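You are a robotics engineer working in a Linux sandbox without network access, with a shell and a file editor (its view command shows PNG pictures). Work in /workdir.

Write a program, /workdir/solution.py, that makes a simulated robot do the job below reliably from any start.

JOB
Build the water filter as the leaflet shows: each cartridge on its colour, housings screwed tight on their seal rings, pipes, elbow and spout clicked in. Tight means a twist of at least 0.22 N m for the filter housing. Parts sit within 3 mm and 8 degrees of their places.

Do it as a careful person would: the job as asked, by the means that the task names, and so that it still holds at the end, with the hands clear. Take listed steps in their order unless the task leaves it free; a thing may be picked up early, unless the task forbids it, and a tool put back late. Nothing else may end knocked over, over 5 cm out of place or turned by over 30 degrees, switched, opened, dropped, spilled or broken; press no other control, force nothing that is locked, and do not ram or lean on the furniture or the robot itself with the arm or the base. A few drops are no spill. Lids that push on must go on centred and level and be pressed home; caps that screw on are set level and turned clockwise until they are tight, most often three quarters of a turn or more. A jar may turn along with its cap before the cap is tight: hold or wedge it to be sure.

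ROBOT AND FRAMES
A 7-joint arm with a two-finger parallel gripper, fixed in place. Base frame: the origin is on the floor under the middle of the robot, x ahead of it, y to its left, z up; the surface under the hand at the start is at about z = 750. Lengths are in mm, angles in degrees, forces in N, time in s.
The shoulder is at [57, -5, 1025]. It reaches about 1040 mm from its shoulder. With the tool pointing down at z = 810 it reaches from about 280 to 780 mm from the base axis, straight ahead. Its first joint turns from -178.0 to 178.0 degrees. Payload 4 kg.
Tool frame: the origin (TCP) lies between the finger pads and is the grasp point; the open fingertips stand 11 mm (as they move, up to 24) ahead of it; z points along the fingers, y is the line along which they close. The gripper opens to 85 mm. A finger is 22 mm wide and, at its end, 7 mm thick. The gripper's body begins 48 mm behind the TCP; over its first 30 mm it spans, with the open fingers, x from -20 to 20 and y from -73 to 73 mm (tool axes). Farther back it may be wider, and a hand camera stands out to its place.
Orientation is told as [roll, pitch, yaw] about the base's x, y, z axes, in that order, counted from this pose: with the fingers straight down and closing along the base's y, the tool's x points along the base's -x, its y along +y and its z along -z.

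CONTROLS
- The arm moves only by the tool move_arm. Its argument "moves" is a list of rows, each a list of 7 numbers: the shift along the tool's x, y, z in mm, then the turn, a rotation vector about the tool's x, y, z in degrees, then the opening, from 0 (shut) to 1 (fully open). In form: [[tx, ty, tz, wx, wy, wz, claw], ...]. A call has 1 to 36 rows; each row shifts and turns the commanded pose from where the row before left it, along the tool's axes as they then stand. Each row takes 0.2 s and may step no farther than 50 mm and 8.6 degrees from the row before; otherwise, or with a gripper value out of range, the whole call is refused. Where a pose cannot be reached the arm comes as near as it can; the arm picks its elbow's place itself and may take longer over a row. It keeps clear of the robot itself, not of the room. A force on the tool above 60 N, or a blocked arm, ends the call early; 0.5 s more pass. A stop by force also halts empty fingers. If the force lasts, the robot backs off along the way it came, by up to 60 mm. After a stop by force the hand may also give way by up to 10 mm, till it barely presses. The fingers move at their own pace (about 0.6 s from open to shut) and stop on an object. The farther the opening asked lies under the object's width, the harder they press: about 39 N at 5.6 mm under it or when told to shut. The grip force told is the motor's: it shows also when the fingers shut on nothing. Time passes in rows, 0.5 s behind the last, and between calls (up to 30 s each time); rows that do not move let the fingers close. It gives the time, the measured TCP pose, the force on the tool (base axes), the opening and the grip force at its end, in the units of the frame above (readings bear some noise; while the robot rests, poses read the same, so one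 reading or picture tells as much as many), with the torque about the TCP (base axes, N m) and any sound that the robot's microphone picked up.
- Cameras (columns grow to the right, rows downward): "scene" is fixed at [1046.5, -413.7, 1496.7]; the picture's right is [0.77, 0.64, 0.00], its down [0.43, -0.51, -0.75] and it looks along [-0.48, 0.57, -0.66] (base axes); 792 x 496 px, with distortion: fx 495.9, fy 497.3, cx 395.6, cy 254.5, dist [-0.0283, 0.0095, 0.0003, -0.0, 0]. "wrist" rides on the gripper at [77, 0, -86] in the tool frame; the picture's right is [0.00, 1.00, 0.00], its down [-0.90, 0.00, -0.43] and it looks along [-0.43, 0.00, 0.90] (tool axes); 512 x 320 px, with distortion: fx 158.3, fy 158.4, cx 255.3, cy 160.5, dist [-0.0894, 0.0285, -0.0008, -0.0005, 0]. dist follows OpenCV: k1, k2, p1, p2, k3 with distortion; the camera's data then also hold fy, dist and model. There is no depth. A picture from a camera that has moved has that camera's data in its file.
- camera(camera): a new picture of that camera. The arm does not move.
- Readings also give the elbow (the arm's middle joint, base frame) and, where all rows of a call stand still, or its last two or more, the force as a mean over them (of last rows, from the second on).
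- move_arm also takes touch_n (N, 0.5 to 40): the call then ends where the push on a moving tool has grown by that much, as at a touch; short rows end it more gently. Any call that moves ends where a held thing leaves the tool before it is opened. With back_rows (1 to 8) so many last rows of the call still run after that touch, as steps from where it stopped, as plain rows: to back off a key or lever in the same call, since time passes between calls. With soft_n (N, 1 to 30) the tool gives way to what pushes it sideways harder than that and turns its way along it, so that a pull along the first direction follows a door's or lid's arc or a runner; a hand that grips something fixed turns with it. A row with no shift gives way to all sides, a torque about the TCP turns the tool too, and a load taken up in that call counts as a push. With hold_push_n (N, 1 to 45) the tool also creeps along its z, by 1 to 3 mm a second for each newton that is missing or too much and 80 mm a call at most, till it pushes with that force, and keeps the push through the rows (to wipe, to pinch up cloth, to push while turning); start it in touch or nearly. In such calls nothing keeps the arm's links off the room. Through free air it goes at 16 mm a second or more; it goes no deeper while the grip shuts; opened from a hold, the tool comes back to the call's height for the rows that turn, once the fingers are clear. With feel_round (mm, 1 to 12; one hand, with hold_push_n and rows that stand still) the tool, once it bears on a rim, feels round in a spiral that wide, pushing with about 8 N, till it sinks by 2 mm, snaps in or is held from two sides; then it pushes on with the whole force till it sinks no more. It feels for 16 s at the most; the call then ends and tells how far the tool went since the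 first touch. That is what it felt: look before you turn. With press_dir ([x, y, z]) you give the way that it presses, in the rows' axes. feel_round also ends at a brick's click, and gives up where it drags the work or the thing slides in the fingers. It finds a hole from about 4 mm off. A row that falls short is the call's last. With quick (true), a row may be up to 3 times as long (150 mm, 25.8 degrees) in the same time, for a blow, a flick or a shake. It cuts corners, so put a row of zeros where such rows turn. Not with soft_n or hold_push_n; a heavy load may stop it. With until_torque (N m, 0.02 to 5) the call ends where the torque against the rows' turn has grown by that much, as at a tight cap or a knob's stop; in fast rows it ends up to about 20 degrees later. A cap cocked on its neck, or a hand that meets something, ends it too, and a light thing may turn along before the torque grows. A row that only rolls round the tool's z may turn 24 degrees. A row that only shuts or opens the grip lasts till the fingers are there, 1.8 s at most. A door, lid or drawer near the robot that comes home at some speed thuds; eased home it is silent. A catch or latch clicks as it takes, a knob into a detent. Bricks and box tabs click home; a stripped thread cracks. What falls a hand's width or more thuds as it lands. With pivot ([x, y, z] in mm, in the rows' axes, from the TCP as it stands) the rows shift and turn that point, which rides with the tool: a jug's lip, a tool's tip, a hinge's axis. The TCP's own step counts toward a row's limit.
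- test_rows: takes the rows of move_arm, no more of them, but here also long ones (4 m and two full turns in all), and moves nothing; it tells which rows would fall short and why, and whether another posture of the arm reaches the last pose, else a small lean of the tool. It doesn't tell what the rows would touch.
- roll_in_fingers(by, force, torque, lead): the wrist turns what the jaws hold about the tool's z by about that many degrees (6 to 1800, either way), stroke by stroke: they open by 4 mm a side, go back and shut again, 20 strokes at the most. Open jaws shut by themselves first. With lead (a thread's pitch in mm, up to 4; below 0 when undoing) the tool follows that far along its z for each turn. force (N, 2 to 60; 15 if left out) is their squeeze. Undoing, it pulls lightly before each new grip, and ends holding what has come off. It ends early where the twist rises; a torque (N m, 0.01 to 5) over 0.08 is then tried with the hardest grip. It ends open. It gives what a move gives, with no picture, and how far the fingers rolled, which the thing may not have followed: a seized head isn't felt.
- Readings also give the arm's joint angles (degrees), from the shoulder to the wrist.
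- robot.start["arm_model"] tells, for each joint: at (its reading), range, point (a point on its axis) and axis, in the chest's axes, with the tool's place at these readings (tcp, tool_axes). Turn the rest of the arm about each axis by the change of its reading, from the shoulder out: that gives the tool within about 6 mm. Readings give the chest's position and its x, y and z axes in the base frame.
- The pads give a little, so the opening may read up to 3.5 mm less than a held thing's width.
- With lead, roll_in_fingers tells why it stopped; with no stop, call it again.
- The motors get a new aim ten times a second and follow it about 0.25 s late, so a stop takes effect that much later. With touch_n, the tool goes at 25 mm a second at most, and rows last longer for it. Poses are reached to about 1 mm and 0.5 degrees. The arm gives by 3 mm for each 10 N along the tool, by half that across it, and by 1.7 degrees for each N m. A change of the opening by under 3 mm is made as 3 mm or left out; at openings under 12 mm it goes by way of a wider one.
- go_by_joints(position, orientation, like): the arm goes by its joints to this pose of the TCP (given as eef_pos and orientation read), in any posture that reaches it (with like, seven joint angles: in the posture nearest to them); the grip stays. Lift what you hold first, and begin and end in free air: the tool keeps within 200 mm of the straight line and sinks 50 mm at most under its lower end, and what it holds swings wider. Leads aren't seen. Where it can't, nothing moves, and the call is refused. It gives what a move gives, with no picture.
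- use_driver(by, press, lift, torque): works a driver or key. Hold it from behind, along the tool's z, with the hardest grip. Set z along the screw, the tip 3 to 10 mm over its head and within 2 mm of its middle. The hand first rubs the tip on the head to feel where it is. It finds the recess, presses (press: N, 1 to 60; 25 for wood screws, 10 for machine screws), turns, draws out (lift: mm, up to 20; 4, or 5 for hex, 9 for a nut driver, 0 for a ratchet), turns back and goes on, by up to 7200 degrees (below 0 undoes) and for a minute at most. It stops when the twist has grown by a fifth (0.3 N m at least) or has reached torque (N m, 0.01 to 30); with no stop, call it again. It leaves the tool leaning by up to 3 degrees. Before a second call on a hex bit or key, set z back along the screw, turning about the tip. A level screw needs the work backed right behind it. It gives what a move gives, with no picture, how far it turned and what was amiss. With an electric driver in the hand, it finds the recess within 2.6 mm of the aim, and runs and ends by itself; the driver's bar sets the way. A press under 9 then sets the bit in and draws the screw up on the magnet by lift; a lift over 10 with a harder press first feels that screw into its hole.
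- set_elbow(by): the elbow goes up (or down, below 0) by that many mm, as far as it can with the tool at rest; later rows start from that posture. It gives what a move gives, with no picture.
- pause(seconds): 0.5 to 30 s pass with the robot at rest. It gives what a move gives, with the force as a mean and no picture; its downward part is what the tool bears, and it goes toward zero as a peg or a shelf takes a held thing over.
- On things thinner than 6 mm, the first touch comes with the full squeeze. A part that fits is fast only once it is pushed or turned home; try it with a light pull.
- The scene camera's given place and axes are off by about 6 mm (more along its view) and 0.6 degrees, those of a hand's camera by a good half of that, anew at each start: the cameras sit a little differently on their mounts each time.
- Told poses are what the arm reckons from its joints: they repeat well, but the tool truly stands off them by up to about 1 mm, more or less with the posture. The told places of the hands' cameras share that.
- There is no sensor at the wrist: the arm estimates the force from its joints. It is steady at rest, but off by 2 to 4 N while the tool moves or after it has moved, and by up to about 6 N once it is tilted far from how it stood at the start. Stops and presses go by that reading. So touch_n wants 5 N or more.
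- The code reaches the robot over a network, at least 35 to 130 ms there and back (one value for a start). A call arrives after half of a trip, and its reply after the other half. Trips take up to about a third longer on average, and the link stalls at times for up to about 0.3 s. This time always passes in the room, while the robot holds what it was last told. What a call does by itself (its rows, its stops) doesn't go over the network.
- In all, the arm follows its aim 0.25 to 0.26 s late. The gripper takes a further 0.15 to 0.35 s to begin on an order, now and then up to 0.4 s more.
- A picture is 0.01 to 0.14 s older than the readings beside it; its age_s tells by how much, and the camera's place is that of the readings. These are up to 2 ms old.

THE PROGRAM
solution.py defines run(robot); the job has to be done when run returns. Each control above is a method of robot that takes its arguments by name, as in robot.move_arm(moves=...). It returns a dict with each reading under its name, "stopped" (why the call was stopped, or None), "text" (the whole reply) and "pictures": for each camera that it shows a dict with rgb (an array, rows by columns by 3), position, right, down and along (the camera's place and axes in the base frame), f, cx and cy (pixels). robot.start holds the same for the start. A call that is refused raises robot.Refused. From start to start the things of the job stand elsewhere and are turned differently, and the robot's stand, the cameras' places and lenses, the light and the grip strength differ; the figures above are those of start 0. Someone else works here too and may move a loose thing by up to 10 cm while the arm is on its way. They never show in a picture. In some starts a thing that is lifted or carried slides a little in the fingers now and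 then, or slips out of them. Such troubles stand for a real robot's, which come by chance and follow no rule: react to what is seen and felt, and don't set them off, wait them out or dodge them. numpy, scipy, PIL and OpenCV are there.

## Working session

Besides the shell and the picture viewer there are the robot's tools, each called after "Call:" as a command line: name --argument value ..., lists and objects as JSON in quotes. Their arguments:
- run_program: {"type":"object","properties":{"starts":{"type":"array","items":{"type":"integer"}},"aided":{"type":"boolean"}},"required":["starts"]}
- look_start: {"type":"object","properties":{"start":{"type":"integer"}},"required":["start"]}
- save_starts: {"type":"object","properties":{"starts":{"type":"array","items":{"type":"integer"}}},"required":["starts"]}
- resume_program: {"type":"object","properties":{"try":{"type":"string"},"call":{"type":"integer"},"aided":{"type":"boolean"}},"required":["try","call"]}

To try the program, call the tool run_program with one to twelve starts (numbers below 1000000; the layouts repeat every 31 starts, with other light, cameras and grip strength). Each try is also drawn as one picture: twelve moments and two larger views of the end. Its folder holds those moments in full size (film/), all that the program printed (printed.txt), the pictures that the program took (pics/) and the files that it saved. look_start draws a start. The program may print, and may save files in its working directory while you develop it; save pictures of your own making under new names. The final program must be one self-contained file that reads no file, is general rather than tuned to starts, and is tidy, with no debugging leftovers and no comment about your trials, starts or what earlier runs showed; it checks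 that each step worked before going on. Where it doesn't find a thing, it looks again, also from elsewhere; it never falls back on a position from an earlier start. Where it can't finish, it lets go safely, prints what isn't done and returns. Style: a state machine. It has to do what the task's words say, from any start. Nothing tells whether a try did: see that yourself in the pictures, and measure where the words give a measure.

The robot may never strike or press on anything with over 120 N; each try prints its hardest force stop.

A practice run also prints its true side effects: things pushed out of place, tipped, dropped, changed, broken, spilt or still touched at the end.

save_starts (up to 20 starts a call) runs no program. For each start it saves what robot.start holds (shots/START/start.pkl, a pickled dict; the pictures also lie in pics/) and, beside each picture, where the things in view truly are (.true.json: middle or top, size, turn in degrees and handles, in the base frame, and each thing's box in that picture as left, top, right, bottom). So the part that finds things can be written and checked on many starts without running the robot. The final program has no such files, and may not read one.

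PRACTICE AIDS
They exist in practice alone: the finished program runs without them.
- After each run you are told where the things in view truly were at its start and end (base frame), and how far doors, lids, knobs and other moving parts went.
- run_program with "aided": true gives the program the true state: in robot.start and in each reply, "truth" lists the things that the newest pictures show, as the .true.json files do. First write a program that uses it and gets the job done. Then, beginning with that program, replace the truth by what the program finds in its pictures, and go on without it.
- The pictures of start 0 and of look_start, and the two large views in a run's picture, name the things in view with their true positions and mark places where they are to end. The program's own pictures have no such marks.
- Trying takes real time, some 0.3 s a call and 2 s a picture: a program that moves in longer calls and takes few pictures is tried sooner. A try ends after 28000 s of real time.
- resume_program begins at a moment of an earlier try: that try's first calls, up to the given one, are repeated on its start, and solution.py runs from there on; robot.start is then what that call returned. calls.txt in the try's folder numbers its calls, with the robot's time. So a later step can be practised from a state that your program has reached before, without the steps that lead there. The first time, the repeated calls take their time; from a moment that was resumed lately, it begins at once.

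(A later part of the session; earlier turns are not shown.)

View /workdir/dev/z.png

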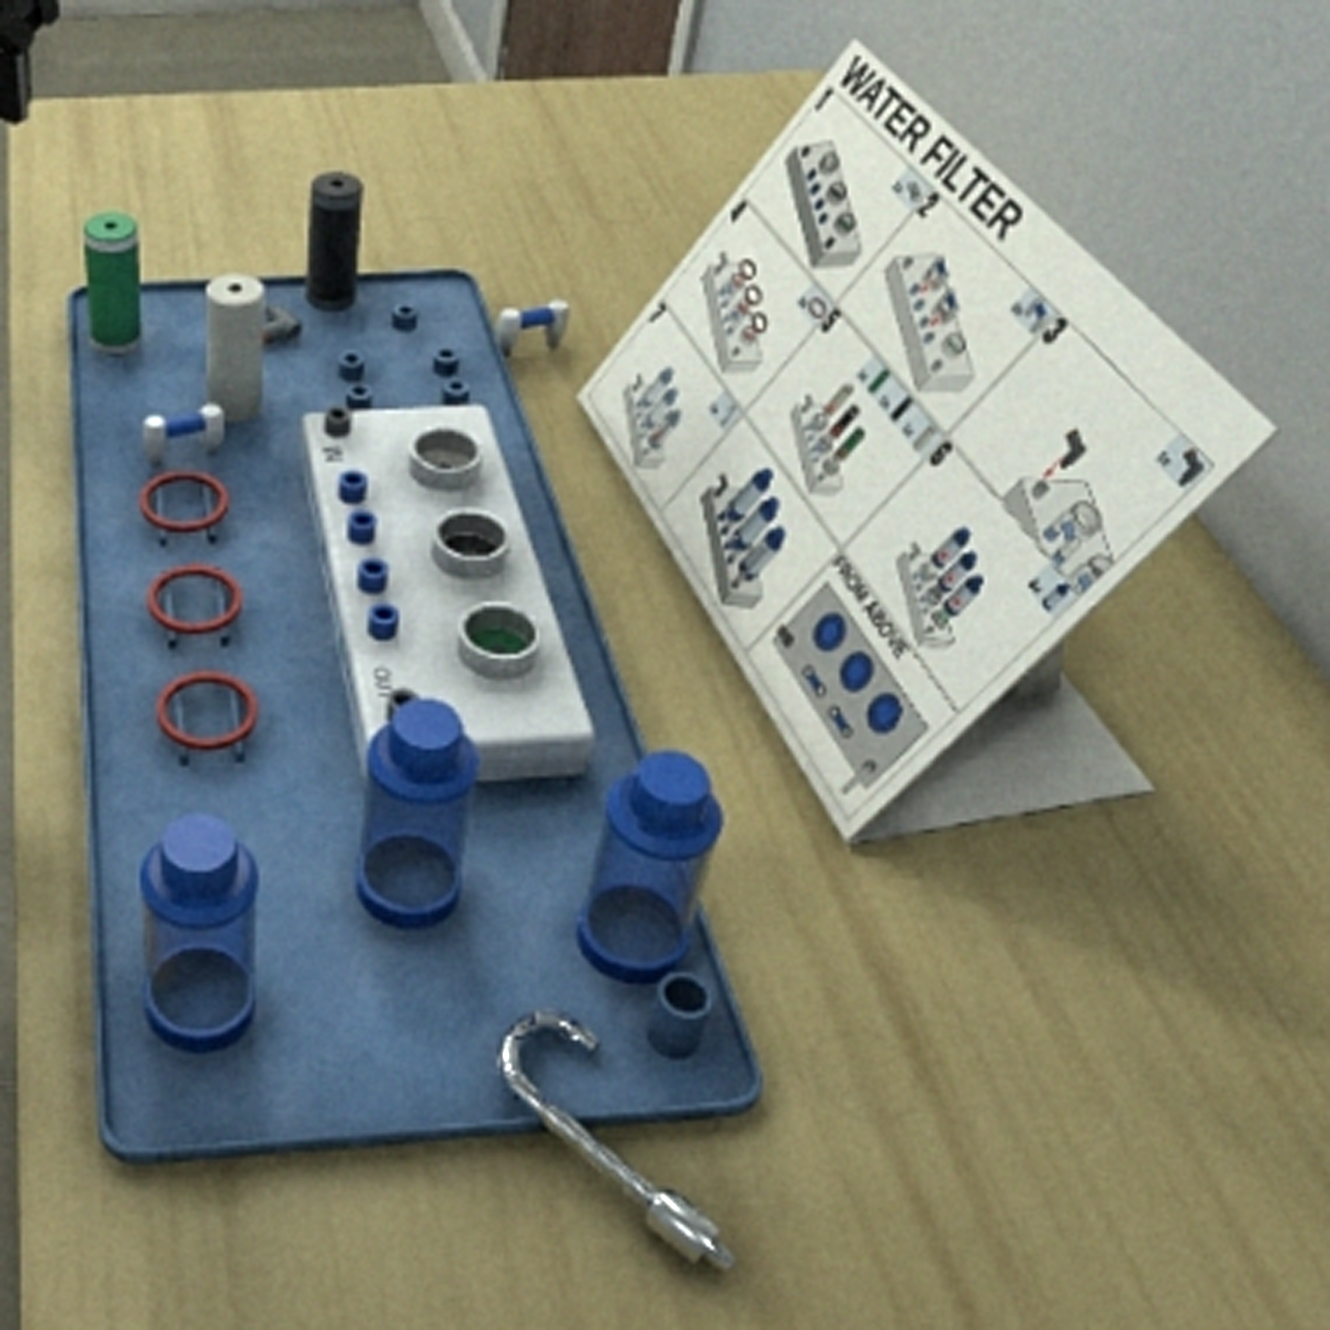

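View /workdir/dev/m0.png

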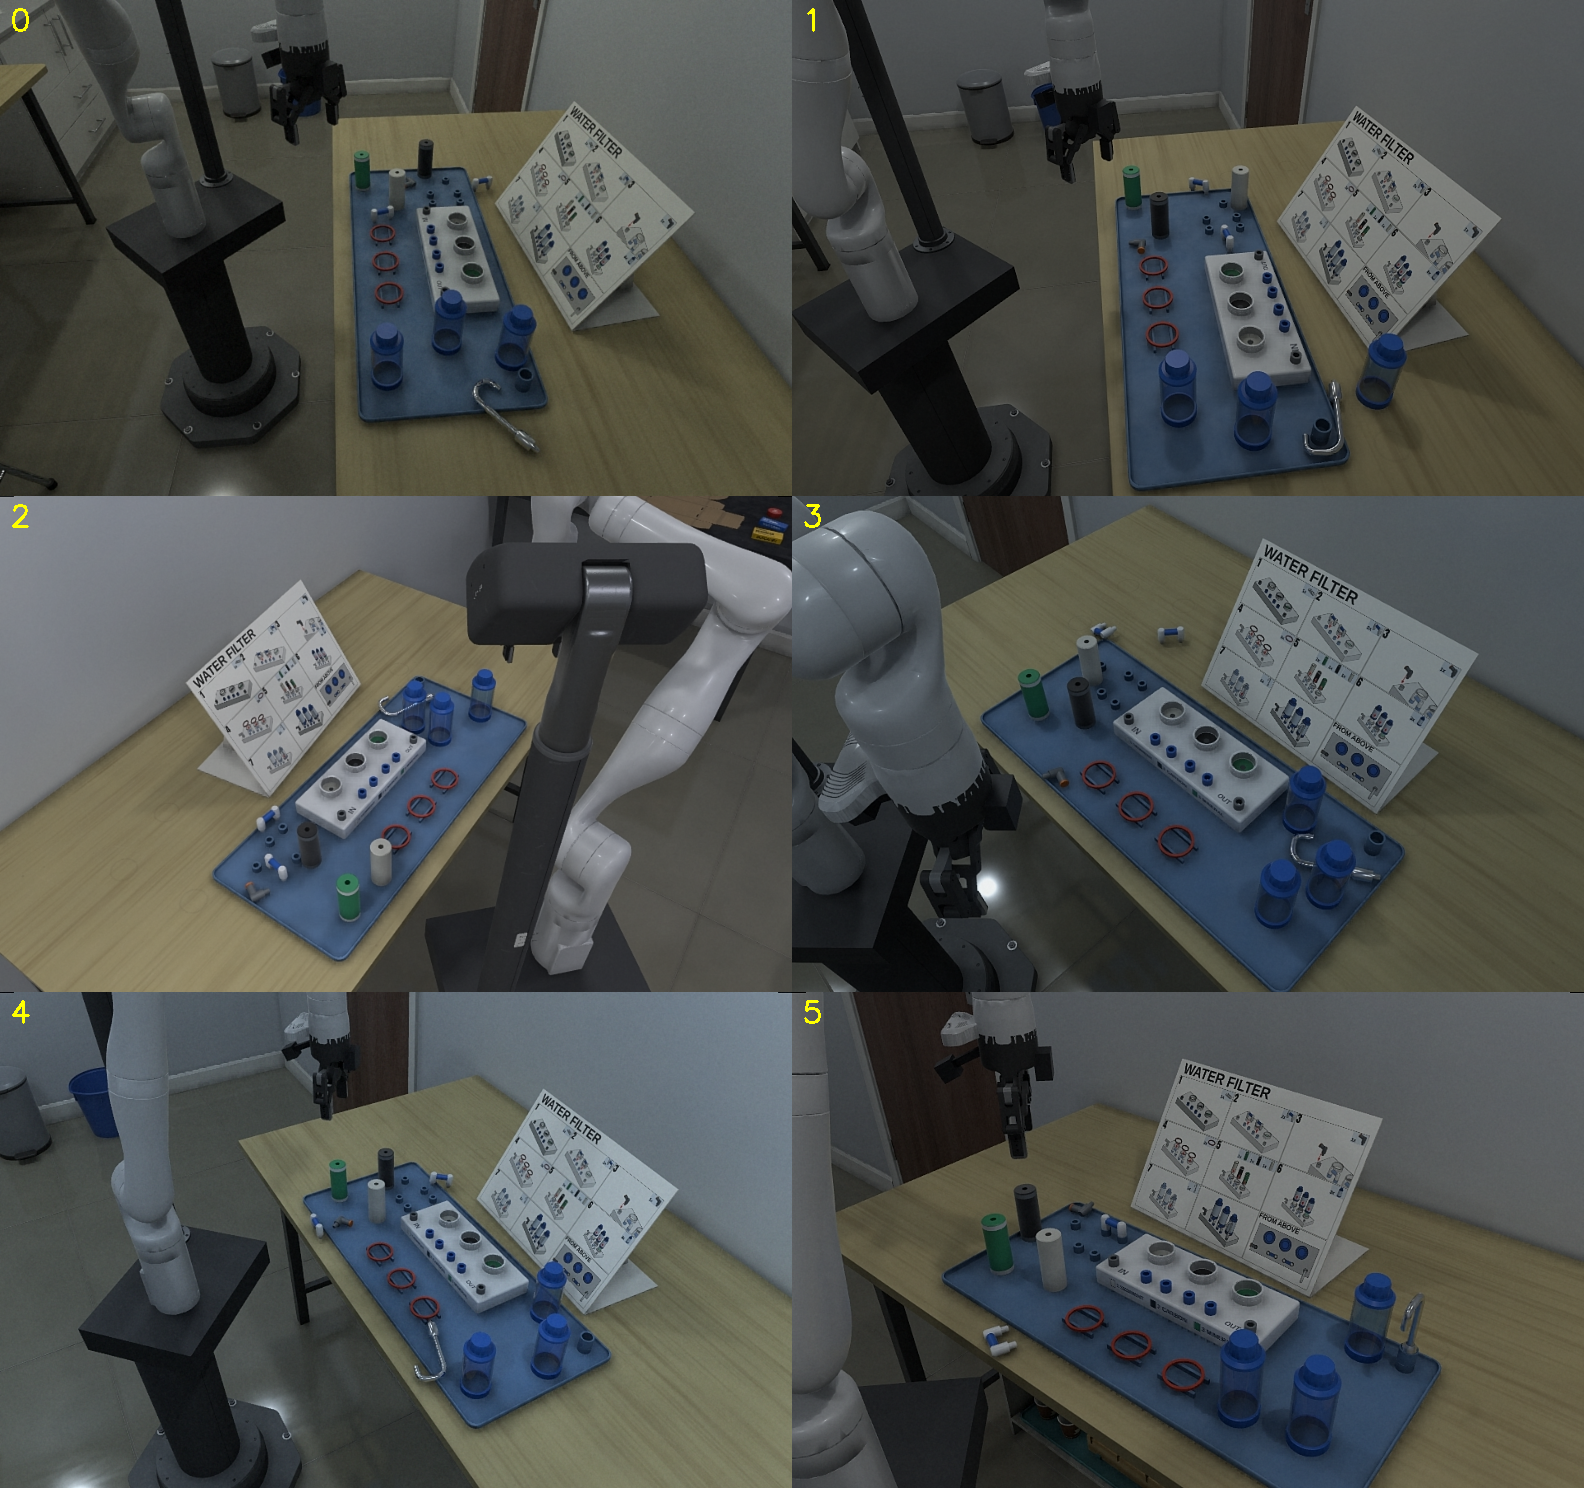

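View /workdir/dev/m6.png

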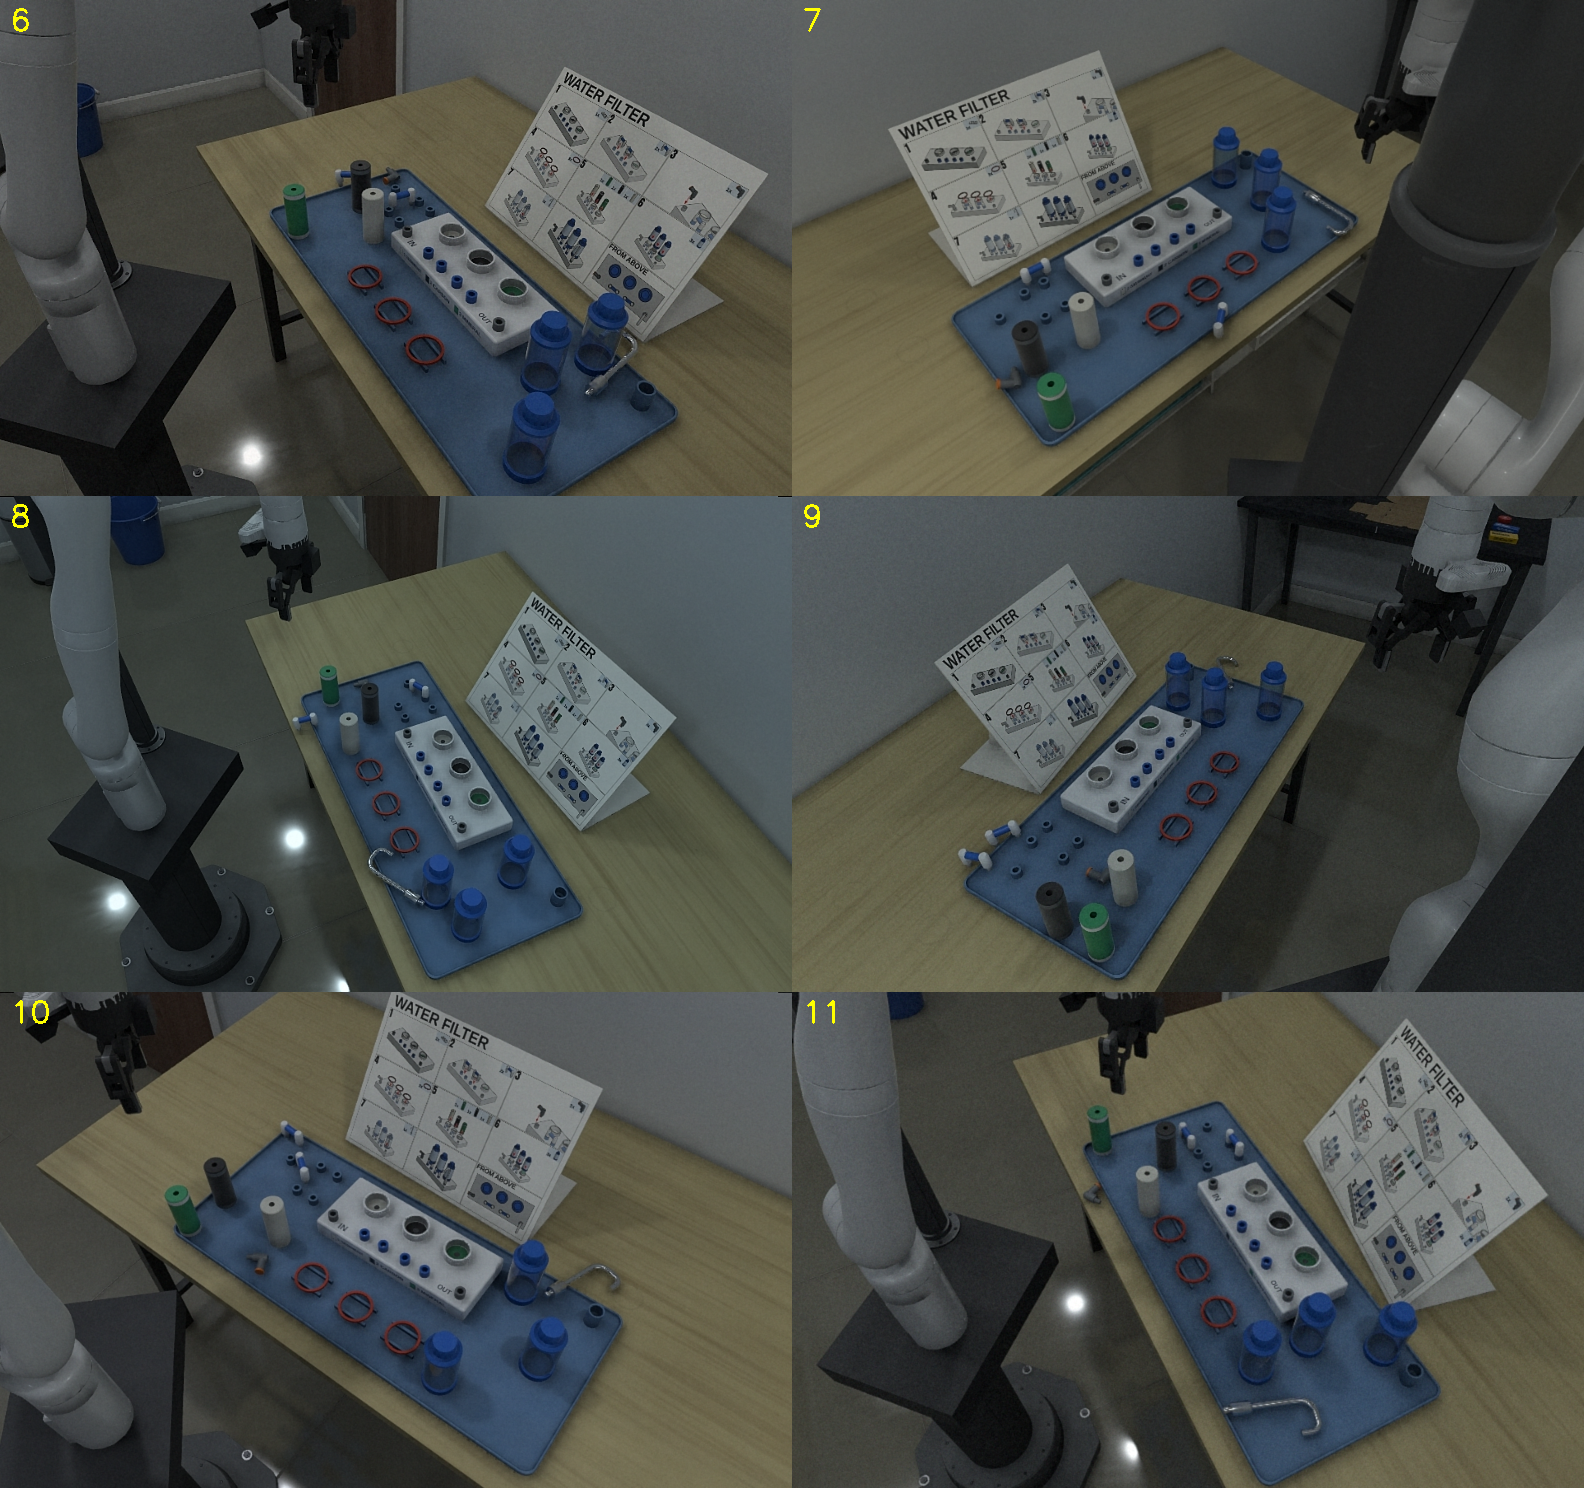

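View /workdir/dev/m12.png

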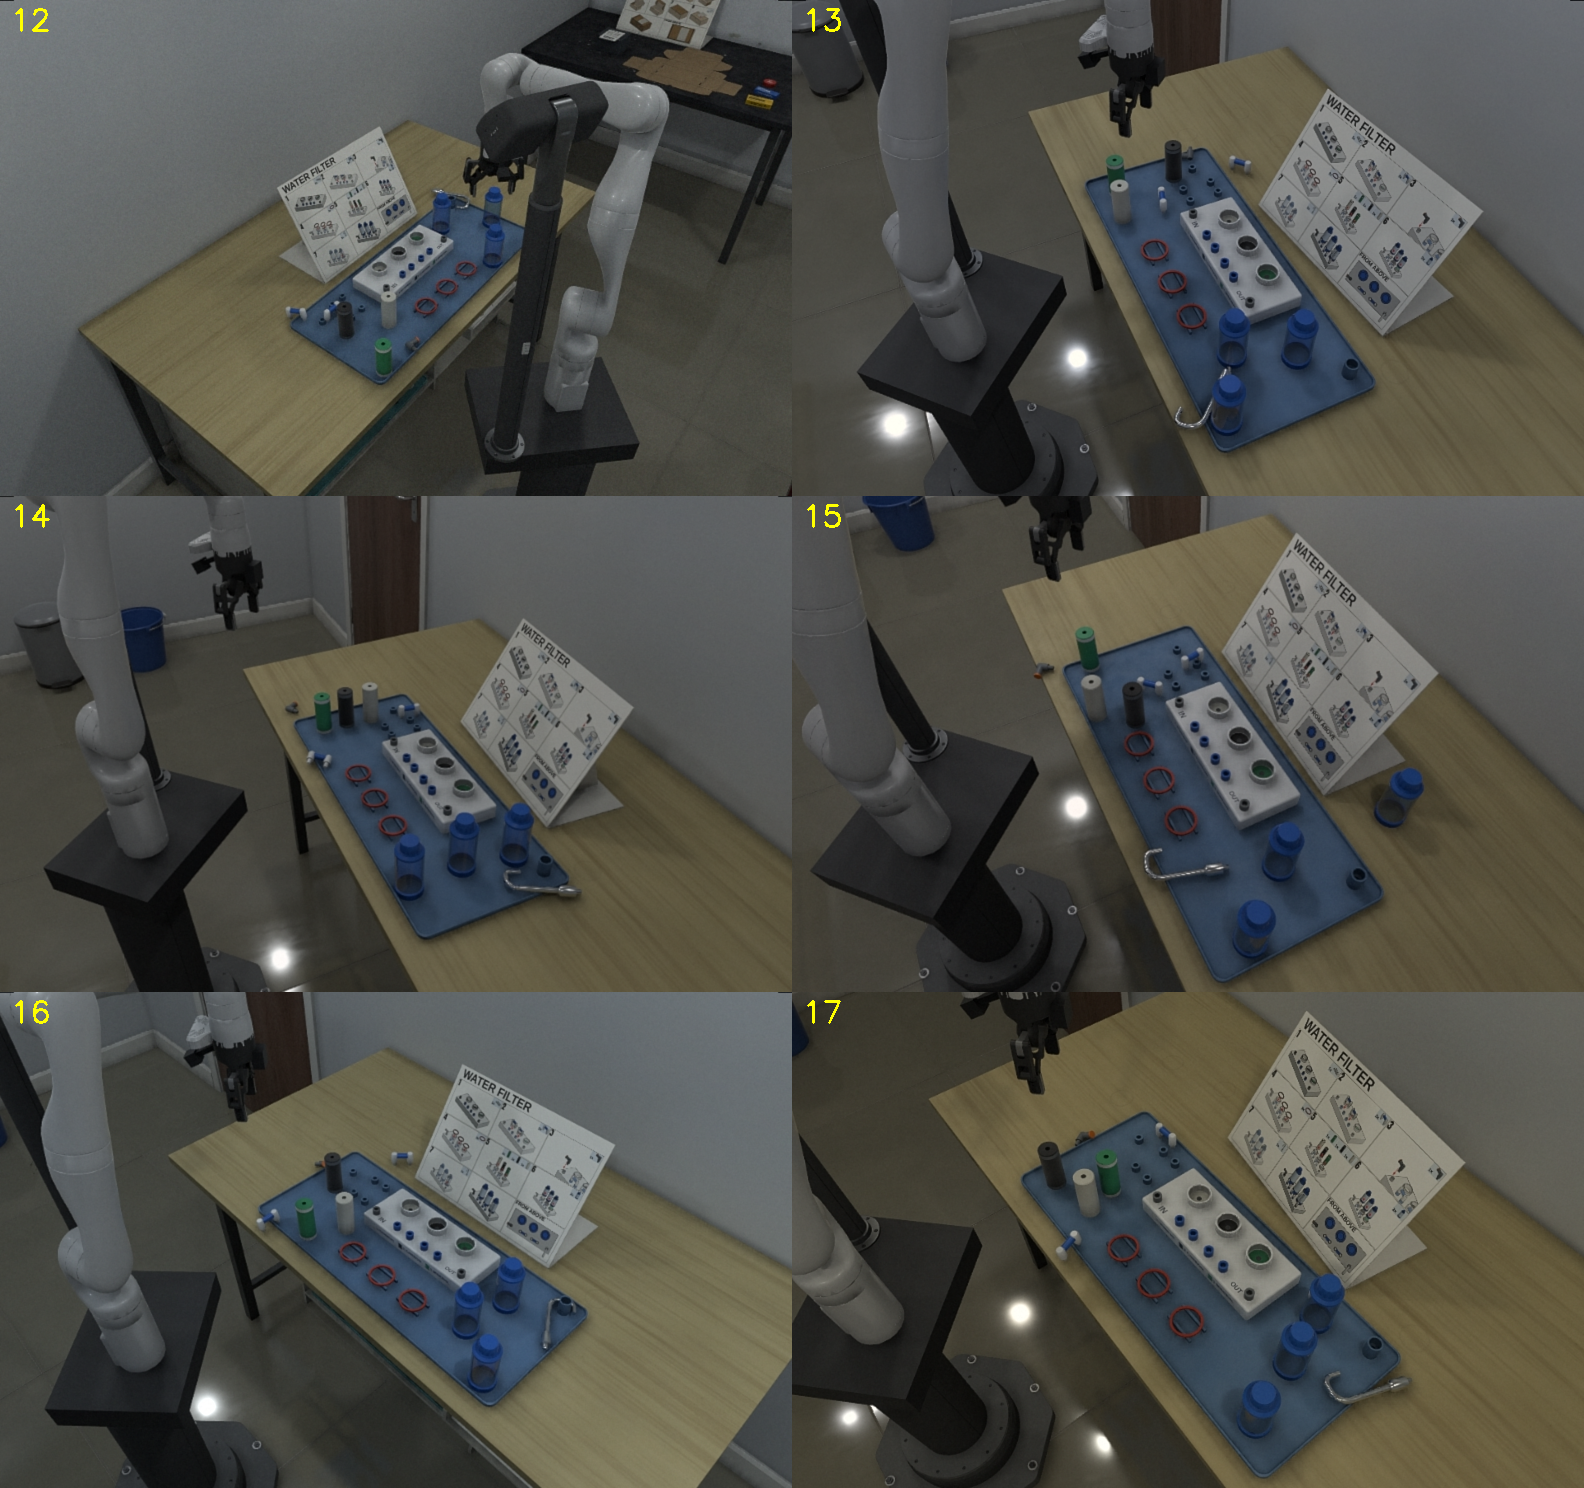

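View /workdir/dev/m18.png

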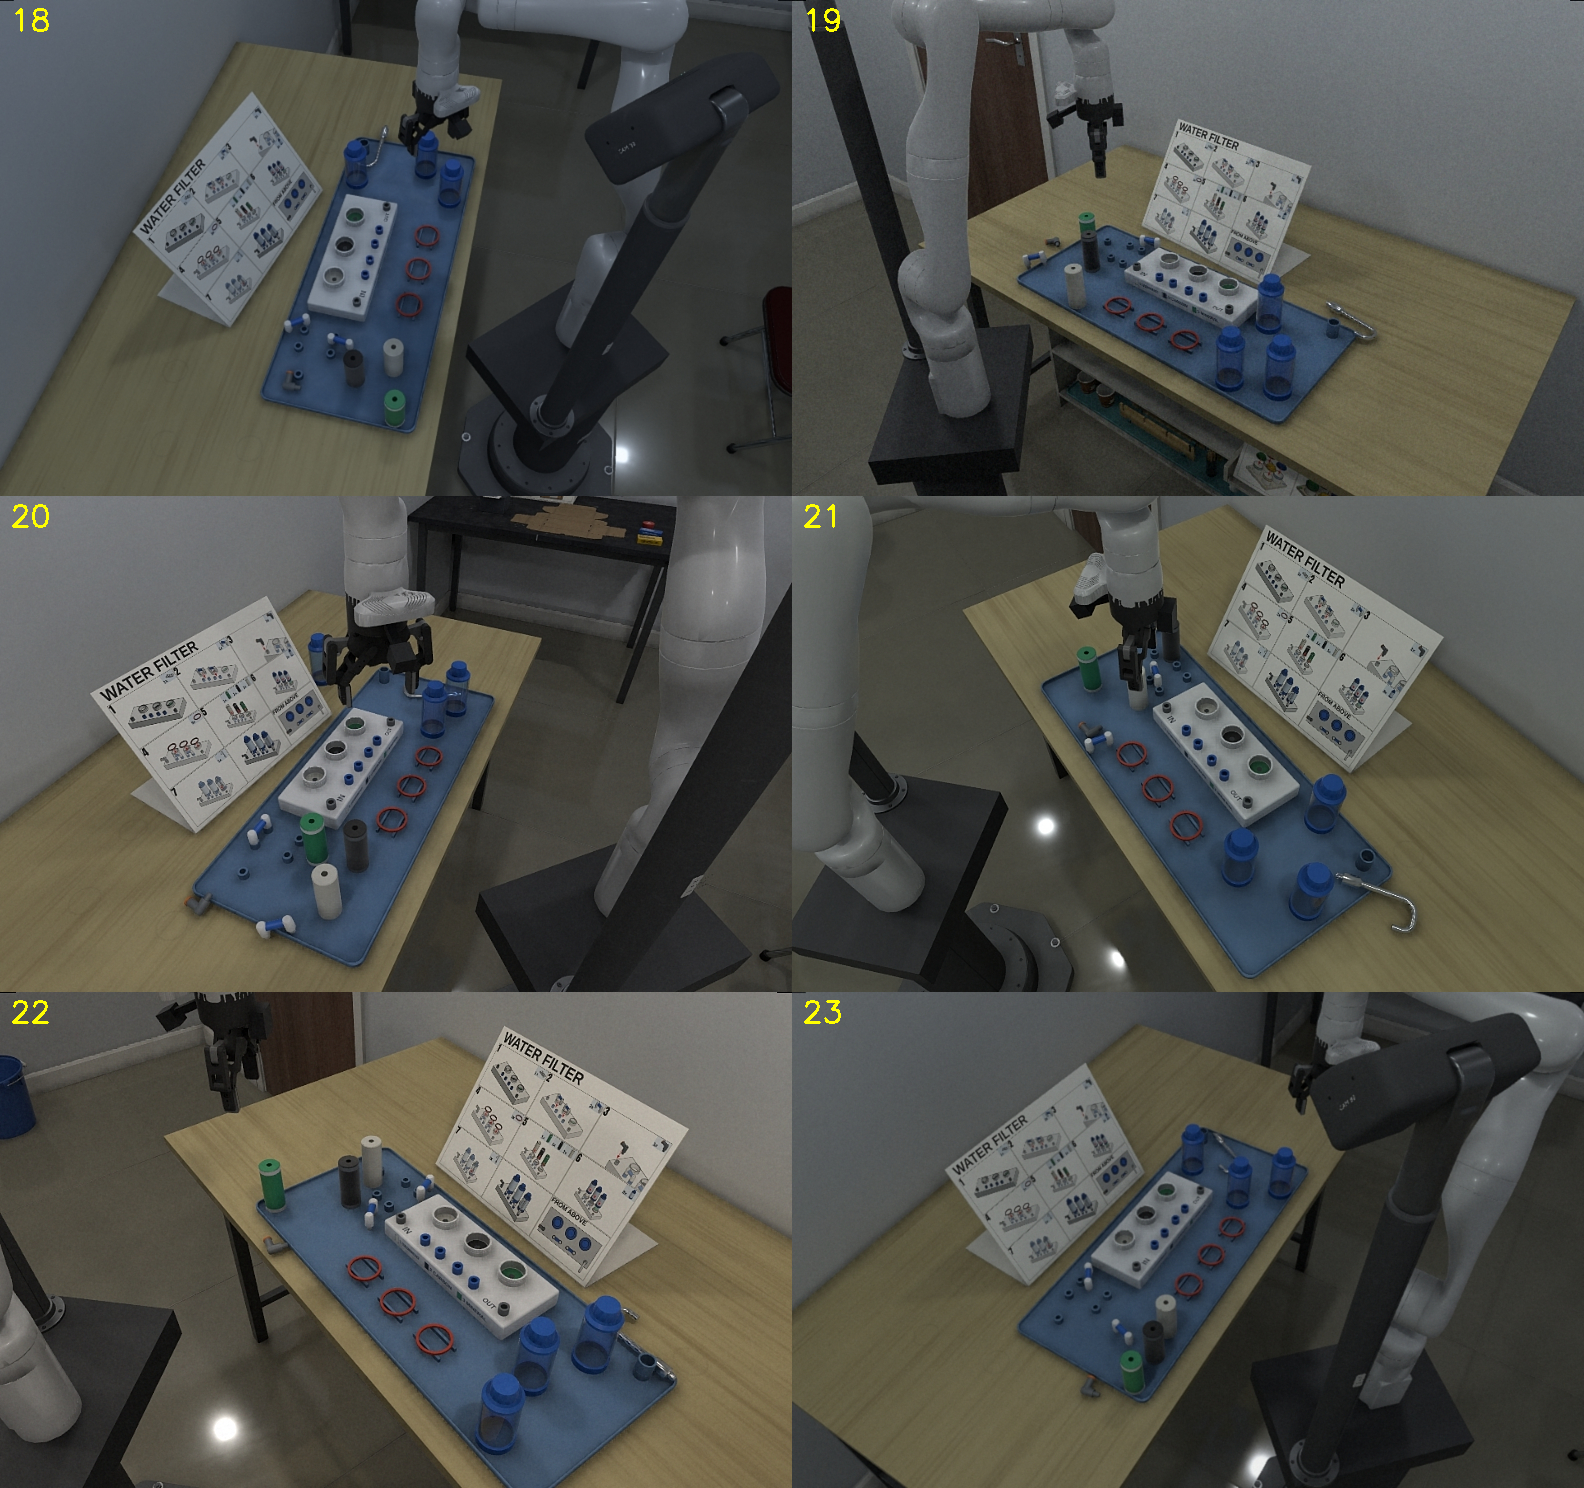

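View /workdir/dev/m24.png

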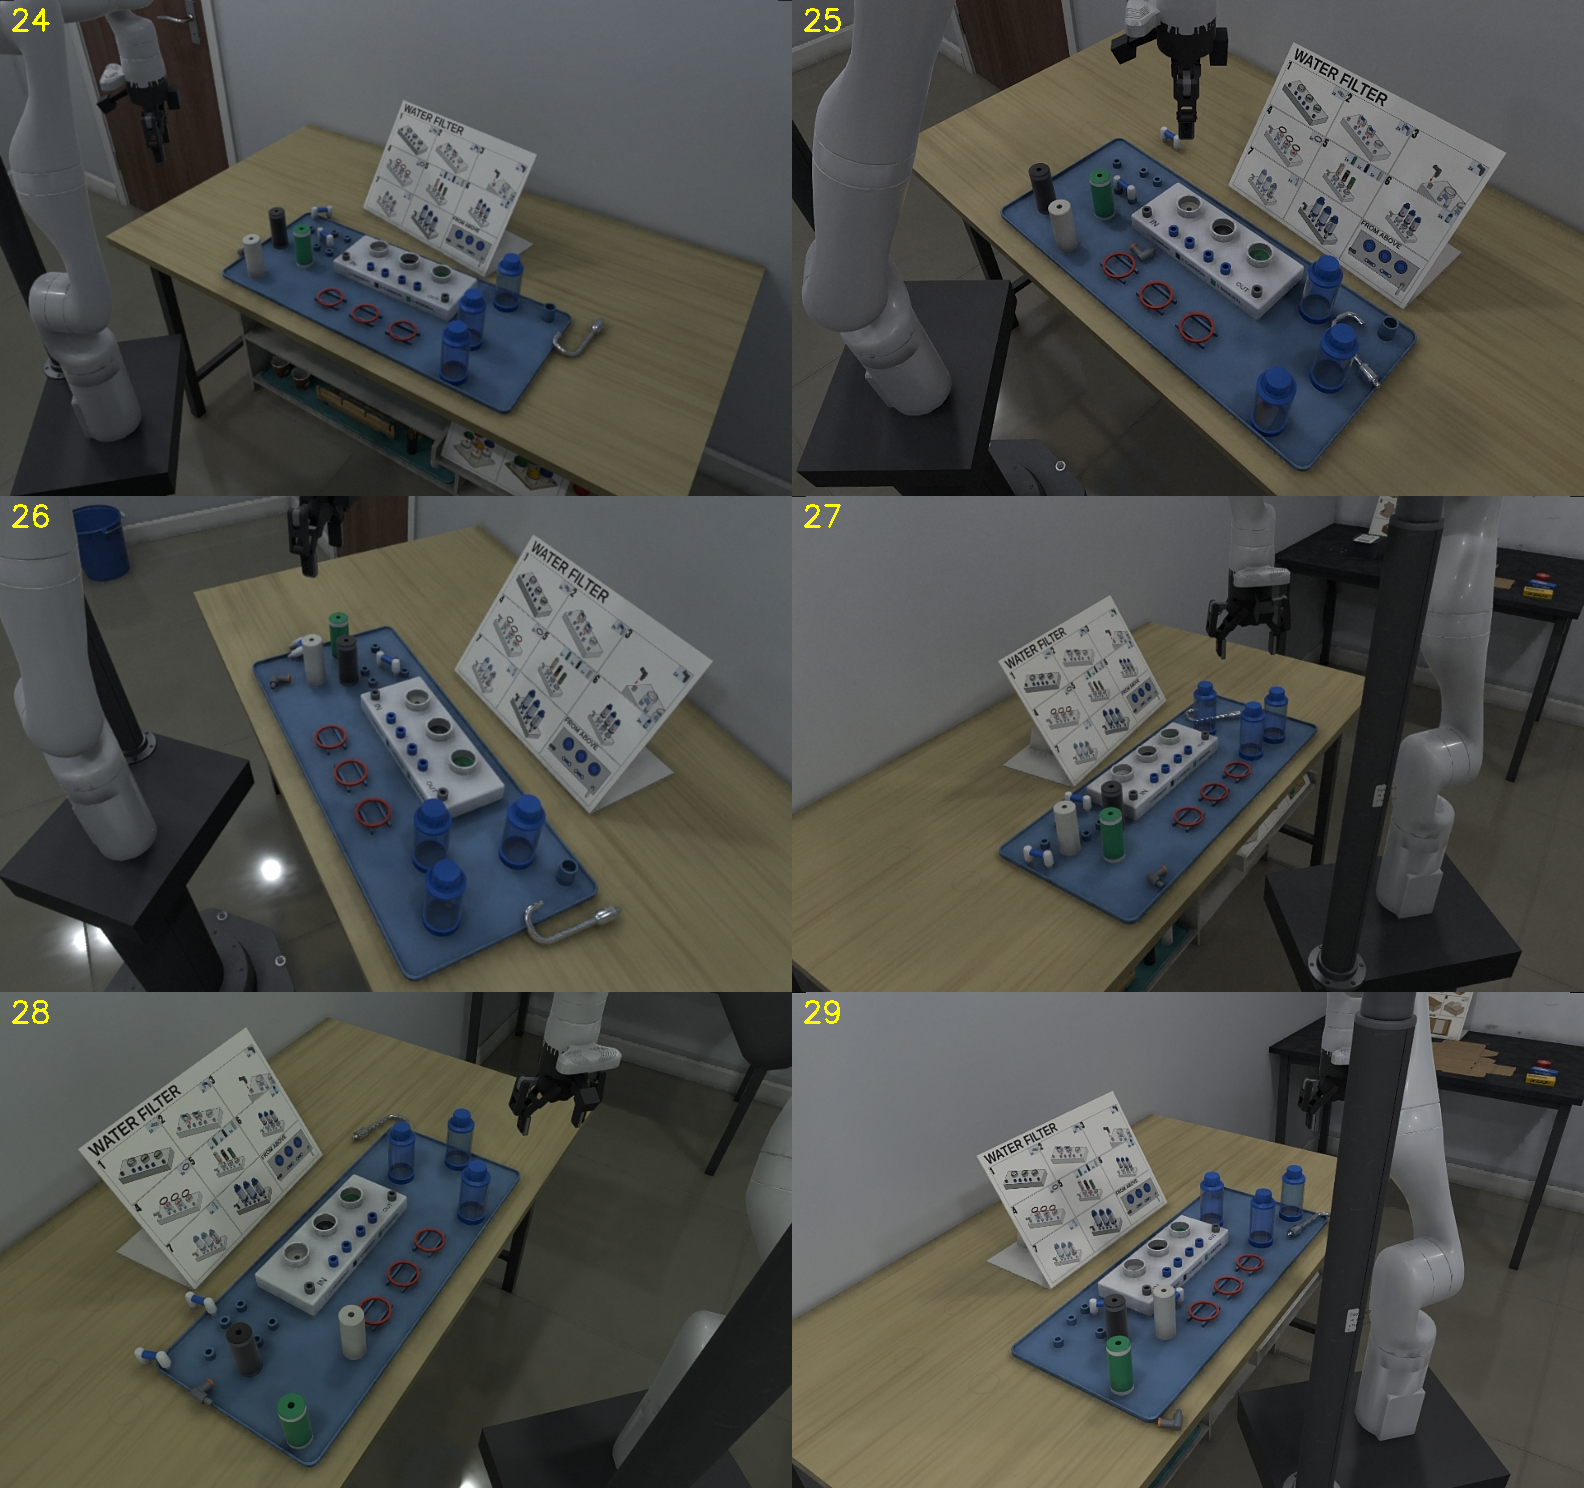

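```bash
cd /workdir; python3 - <<'E'
import json,pickle,numpy as np
for s in range(31):
    T=json.load(open(f'shots/{s}/pics/000_scene.true.json'))['things']
    W=json.load(open(f'shots/{s}/pics/000_wrist.true.json'))['things']
    for w in W:
        if not any(t['name']==w['name'] and t['centre']==w['centre'] for t in T): T.append(w)
    st=pickle.load(open(f'shots/{s}/start.pkl','rb'))
    g=lambda n:[t for t in T if t['name']==n]
    f=lambda t:'(%d,%d,%d y%d t%d)'%(*t['centre'],t['yaw'],t['tilt'])
    tr=g('filter kit tray')[0]
    print(s,len(T),'tray',f(tr),'base',*map(f,g('filter base')),'P',*map(f,g('link pipe')),'E',*map(f,g('inlet elbow')),'S',*map(f,g('filter spout')))
E
```

```text
0 15 tray (594,254,770 y-46 t0) base (637,296,781 y-46 t0) P (536,577,769 y-122 t1) (426,306,773 y-122 t0) E (375,466,763 y71 t90) S (919,46,761 y-122 t85)
1 15 tray (552,357,770 y-47 t0) base (658,359,781 y133 t0) P (502,521,773 y-40 t0) (330,663,771 y3 t7) E (350,400,763 y125 t90) S (855,238,763 y5 t84)
2 15 tray (470,231,770 y-45 t0) base (513,273,781 y-45 t0) P (427,484,773 y-50 t0) (306,477,773 y35 t0) E (271,515,763 y-160 t90) S (741,132,769 y12 t93)Traceback (most recent call last):
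  File "<stdin>", line 10, in <module>
IndexError: list index out of range
```

```bash
cd /workdir; cat > dev/truth.py <<'E'
import json,pickle,numpy as np
def things(s):
    T=json.load(open(f'/workdir/shots/{s}/pics/000_scene.true.json'))['things']
    W=json.load(open(f'/workdir/shots/{s}/pics/000_wrist.true.json'))['things']
    for w in W:
        if not any(t['name']==w['name'] and t['centre']==w['centre'] for t in T): T.append(w)
    return T
E
python3 - <<'E'
import sys; sys.path.insert(0,'/workdir/dev')
from truth import *
for s in range(31):
    T=things(s)
    st=pickle.load(open(f'shots/{s}/start.pkl','rb'))
    g=lambda n:[t for t in T if t['name']==n]
    f=lambda t:'(%d,%d,%d y%d t%d)'%(*t['centre'],t['yaw'],t['tilt'])
    print(s,len(T),'tr',*map(f,g('filter kit tray')),'B',*map(f,g('filter base')),'P',*map(f,g('link pipe')),'E',*map(f,g('inlet elbow')),'S',*map(f,g('filter spout')))
for s in range(31):
    T=things(s)
    st=pickle.load(open(f'shots/{s}/start.pkl','rb'))
    g=lambda n:[t for t in T if t['name']==n]
    print(s,st['eef_pos'],st['chest position'][2],'H',[int(np.hypot(*t['centre'][:2])) for t in g('filter housing')],'S',[int(np.hypot(*t['centre'][:2])) for t in g('filter spout')],'B',[int(np.hypot(*t['centre'][:2])) for t in g('filter base')],set(tuple(t['size']) for t in T)==set(tuple(t['size']) for t in things(0)), round(st['pictures']['wrist']['f']),round(st['pictures']['scene']['f']))
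E
```

```text
0 15 tr (594,254,770 y-46 t0) B (637,296,781 y-46 t0) P (536,577,769 y-122 t1) (426,306,773 y-122 t0) E (375,466,763 y71 t90) S (919,46,761 y-122 t85)
1 15 tr (552,357,770 y-47 t0) B (658,359,781 y133 t0) P (502,521,773 y-40 t0) (330,663,771 y3 t7) E (350,400,763 y125 t90) S (855,238,763 y5 t84)
2 15 tr (470,231,770 y-45 t0) B (513,273,781 y-45 t0) P (427,484,773 y-50 t0) (306,477,773 y35 t0) E (271,515,763 y-160 t90) S (741,132,769 y12 t93)
3 14 tr B (643,210,781 y-44 t0) P (588,534,768 y-174 t0) (443,559,764 y133 t90) E (396,164,765 y119 t100) S (856,13,763 y-13 t93)
4 15 tr (561,221,770 y-45 t0) B (603,264,781 y-45 t0) P (502,516,771 y12 t7) (269,267,768 y130 t0) E (318,298,763 y167 t90) S (595,-13,766 y-52 t89)
5 16 tr (439,292,770 y-45 t0) B (482,334,781 y-45 t0) P (362,532,775 y-45 t0) (186,272,758 y112 t90) E (304,632,765 y-41 t101) S (740,133,828 y-45 t2)
6 15 tr (525,257,770 y-45 t0) B (568,299,781 y-45 t0) P (402,493,773 y-142 t0) (276,540,771 y180 t7) E (350,584,766 y55 t102) S (790,175,767 y-139 t88)
7 15 tr (525,327,770 y-45 t0) B (568,370,781 y-45 t0) P (477,570,773 y131 t0) (388,234,771 y-9 t8) E (260,561,767 y-68 t90) S (682,31,767 y-135 t89)
8 14 tr B (639,299,781 y-45 t0) P (485,518,775 y160 t3) (279,330,771 y-145 t7) E (350,489,763 y130 t90) S (620,51,766 y-135 t88)
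9 14 tr B (639,228,781 y-45 t0) P (526,485,771 y101 t7) (482,531,771 y59 t7) E (412,332,763 y-132 t90) S (899,-60,762 y89 t90)
10 14 tr B (568,228,781 y-45 t0) P (399,433,773 y-82 t0) (385,525,773 y-51 t0) E (303,238,763 y74 t90) S (849,104,765 y-152 t99)
11 15 tr (490,292,770 y-45 t0) B (532,334,781 y-45 t0) P (412,532,775 y-45 t0) (316,521,773 y-45 t0) E (198,334,758 y-105 t90) S (626,19,764 y-151 t93)
12 15 tr (498,282,770 y-45 t0) B (540,324,781 y-45 t0) P (368,537,774 y138 t3) (374,631,771 y69 t7) E (236,334,765 y125 t101) S (847,142,764 y-45 t87)
13 15 tr (455,327,770 y-45 t0) B (497,370,781 y-45 t0) P (412,654,768 y-5 t0) (286,472,773 y-62 t0) E (272,655,767 y21 t101) S (538,45,761 y-11 t88)
14 14 tr B (568,370,781 y-45 t0) P (424,602,773 y-148 t0) (290,346,767 y12 t86) E (126,537,758 y-99 t90) S (844,151,764 y-87 t87)
15 15 tr (490,292,770 y-45 t0) B (532,334,781 y-45 t0) P (389,544,775 y-126 t3) (330,438,773 y1 t0) E (85,422,757 y101 t90) S (527,90,767 y-135 t88)
16 14 tr B (639,299,781 y-45 t0) P (571,588,768 y3 t0) (264,350,771 y41 t7) E (364,569,765 y93 t90) S (899,76,763 y-102 t93)
17 15 tr (596,186,770 y-45 t0) B (639,228,781 y-45 t0) P (505,474,773 y-40 t0) (368,178,771 y61 t7) E (332,454,763 y167 t90) S (904,-10,762 y-91 t84)
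18 15 tr (428,270,770 y-46 t0) B (472,311,781 y-46 t0) P (385,504,773 y81 t0) (298,449,775 y-141 t5) E (278,572,763 y138 t90) S (744,100,766 y-44 t95)
19 16 tr (490,221,770 y-45 t0) B (532,264,781 y-45 t0) P (449,462,773 y-27 t0) (163,426,771 y7 t11) E (200,522,758 y10 t90) S (853,111,763 y-155 t93)
20 15 tr (476,301,770 y-45 t0) B (518,343,781 y-45 t0) P (398,542,775 y-45 t0) (203,550,771 y-100 t7) E (300,659,763 y-145 t115) S (702,68,763 y-110 t93)
21 16 tr (525,327,770 y-45 t0) B (568,370,781 y-45 t0) P (398,535,774 y-65 t2) (329,341,773 y-144 t0) E (298,382,763 y-39 t90) S (863,117,762 y84 t91)
22 14 tr B (639,370,781 y-45 t0) P (547,551,773 y70 t0) (456,463,773 y89 t0) E (296,376,758 y-57 t90) S (924,241,767 y-141 t90)
23 14 tr B (532,334,781 y-45 t0) P (424,500,773 y171 t0) (270,454,773 y-151 t0) E (175,530,758 y148 t90) S (743,119,763 y18 t93)
24 14 tr B (656,281,781 y-45 t0) P (496,460,773 y120 t0) (500,580,771 y9 t7) E (305,465,763 y-144 t115) S (973,36,765 y119 t94)
25 16 tr (490,221,770 y-45 t0) B (532,264,781 y-45 t0) P (454,573,768 y134 t0) (363,412,775 y-45 t0) E (404,264,763 y-51 t90) S (762,52,764 y-65 t93)
26 15 tr (419,292,770 y-45 t0) B (462,334,781 y-45 t0) P (320,520,773 y162 t0) (115,515,765 y116 t62) E (132,406,763 y-165 t90) S (754,89,769 y125 t94)
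27 15 tr (451,320,770 y-45 t0) B (493,362,781 y-45 t0) P (401,534,773 y59 t0) (252,614,773 y-120 t0) E (169,406,763 y123 t90) S (711,183,763 y-89 t93)
28 15 tr (525,327,770 y-45 t0) B (568,370,781 y-45 t0) P (473,618,771 y-128 t7) (381,696,771 y-118 t7) E (303,615,768 y138 t85) S (890,209,758 y125 t93)
29 15 tr (490,221,770 y-45 t0) B (532,264,781 y-45 t0) P (407,412,773 y81 t0) (392,279,773 y130 t0) E (120,340,758 y-109 t90) S (600,-96,766 y-53 t89)
30 16 tr (517,184,770 y-46 t0) B (561,225,781 y-46 t0) P (459,417,775 y-83 t3) (247,217,771 y66 t7) E (336,346,763 y-159 t90) S (558,-51,766 y-150 t93)
0 [447.8, 102.7, 1091.5] 1024.7 H [877, 762, 718] S [920] B [702] True 158 496
1 [360.6, 285.1, 1016.7] 1024.8 H [961, 796, 678] S [887] B [749] True 158 537
2 [458.0, -40.0, 1095.4] 1024.6 H [672, 671, 614] S [752] B [581] True 158 648
3 [434.6, -178.4, 1089.6] 1024.9 H [814, 835, 758] S [856] B [676] False 158 608
4 [320.6, 299.0, 1072.6] 1025.0 H [809, 814, 698] S [595] B [658] True 158 648
5 [242.6, 390.5, 1025.8] 1024.8 H [737, 588, 518] S [751] B [586] False 158 648
6 [311.8, 338.4, 1066.5] 1024.9 H [797, 713, 694] S [809] B [641] True 158 616
7 [508.9, -18.5, 1033.0] 1024.9 H [821, 732, 613] S [682] B [677] True 158 571
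8 [285.2, 360.7, 1094.5] 1024.7 H [831, 771, 700] S [622] B [705] False 158 648
9 [427.4, -152.0, 1083.7] 1024.9 H [827, 746, 740] S [901] B [678] False 158 531
10 [198.2, 319.8, 1105.5] 1025.0 H [751, 732, 576] S [855] B [612] False 158 648
11 [275.6, 367.5, 1045.9] 1024.6 H [782, 664, 586] S [626] B [628] True 158 610
12 [445.0, 116.2, 1073.2] 1024.5 H [729, 716, 540] S [858] B [629] True 158 648
13 [292.0, 354.8, 1087.4] 1024.9 H [697, 593, 577] S [539] B [619] True 158 648
14 [139.8, 349.2, 1104.4] 1024.7 H [807, 707, 617] S [857] B [677] False 158 648
15 [203.9, 412.0, 1074.9] 1024.6 H [903, 667, 693] S [534] B [628] True 158 550
16 [266.3, 348.0, 1098.7] 1024.8 H [806, 736, 712] S [902] B [705] False 158 648
17 [352.0, 295.8, 1085.3] 1024.7 H [827, 780, 734] S [904] B [678] True 158 595
18 [439.4, 134.6, 1067.2] 1024.8 H [696, 605, 498] S [750] B [565] True 158 648
19 [347.5, 301.3, 1080.9] 1024.6 H [691, 568, 658] S [860] B [593] False 158 648
20 [313.3, 336.9, 1086.7] 1024.7 H [914, 580, 620] S [705] B [621] True 158 499
21 [441.9, 316.7, 1041.0] 1024.8 H [807, 757, 646] S [870] B [677] False 158 586
22 [297.9, 350.4, 1089.5] 1025.0 H [862, 701, 762] S [954] B [738] False 158 645
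23 [459.6, 10.1, 1109.8] 1024.8 H [743, 593, 588] S [752] B [628] False 158 648
24 [180.9, 377.7, 1093.1] 1024.7 H [873, 692, 749] S [973] B [713] False 158 648
25 [479.0, 246.1, 1081.9] 1024.9 H [710, 698, 601] S [763] B [593] False 158 614
26 [288.8, 336.7, 1106.7] 1024.6 H [681, 581, 547] S [759] B [570] True 158 614
27 [372.7, 205.8, 1084.5] 1024.6 H [680, 585, 544] S [734] B [611] True 158 648
28 [521.4, 7.2, 1009.5] 1024.5 H [758, 748, 593] S [914] B [677] True 158 606
29 [527.7, -77.4, 1050.8] 1024.7 H [698, 585, 678] S [607] B [593] True 158 648
30 [390.8, 266.2, 1011.2] 1024.7 H [795, 682, 605] S [560] B [604] False 158 552
```

```bash
cd /workdir; python3 - <<'E'
import sys; sys.path.insert(0,'/workdir/dev')
from truth import *
import collections
S=collections.defaultdict(collections.Counter)
for s in range(31):
    for t in things(s):
        S[t['name']][tuple(t['size'])]+=1
        if t['name'] not in [x['name'] for x in things(0)]: print(s,t)
        ks=set(t)-{'name','centre','size','yaw','tilt','foot_top_z','box'}
        if ks: print(s,t)
for k,v in S.items(): print(k,dict(v))
E
```

```text
5 {'name': 'filter leaflet', 'centre': [606.0, 544.0, 883.0], 'size': [420.0, 193.0, 265.0], 'yaw': -50.0, 'tilt': 0, 'foot_top_z': [750.0, 1015.0], 'box': [339, 67, 591, 307]}
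19 {'name': 'filter leaflet', 'centre': [642.0, 486.0, 883.0], 'size': [420.0, 193.0, 265.0], 'yaw': -50.0, 'tilt': 0, 'foot_top_z': [750.0, 1015.0], 'box': [349, 118, 520, 286]}
21 {'name': 'filter leaflet', 'centre': [714.0, 580.0, 883.0], 'size': [420.0, 193.0, 265.0], 'yaw': -39.0, 'tilt': 0, 'foot_top_z': [750.0, 1015.0], 'box': [415, 29, 652, 278]}
25 {'name': 'filter leaflet', 'centre': [782.0, 351.0, 883.0], 'size': [420.0, 193.0, 265.0], 'yaw': -48.0, 'tilt': 0, 'foot_top_z': [750.0, 1015.0], 'box': [436, 42, 714, 310]}
30 {'name': 'filter leaflet', 'centre': [754.0, 412.0, 883.0], 'size': [420.0, 193.0, 265.0], 'yaw': -38.0, 'tilt': 0, 'foot_top_z': [750.0, 1015.0], 'box': [456, 69, 728, 314]}
filter base {(310.0, 128.0, 53.0): 31}
seal ring {(58.0, 58.0, 5.0): 93}
sediment cartridge {(39.0, 39.0, 100.0): 31}
carbon cartridge {(39.0, 39.0, 100.0): 31}
mineral cartridge {(39.0, 39.0, 100.0): 31}
filter housing {(56.0, 56.0, 127.0): 93}
link pipe {(56.0, 16.0, 37.0): 62}
inlet elbow {(37.0, 16.0, 37.0): 31}
filter spout {(20.0, 65.0, 144.0): 31}
filter kit tray {(740.0, 320.0, 41.0): 22}
filter leaflet {(420.0, 193.0, 265.0): 5}
```

Call:
look_start --start 5

```text
t: 0.0
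eef_pos: [242.6, 390.5, 1025.8]
orientation: [0.0, 0.1, 0.0]
wrist_force: [0.0, 0.0, 0.0]
wrist_torque: [0.0, 0.0, 0.0]
grip_width: 85.1
gripper_force: 0.0
joint angles: [64.8, 18.0, 0.1, 88.6, -0.1, 73.4, 115.3]
elbow: [120.1, 114.9, 1425.1]
chest position: [-0.1, -0.1, 1024.8]
chest axes: [[1.0, 0.0, 0.0], [0.0, 1.0, 0.0], [0.0, 0.0, 1.0]]
pictures: runs/003_start5/pics/000_scene.png, runs/003_start5/pics/000_wrist.png
```

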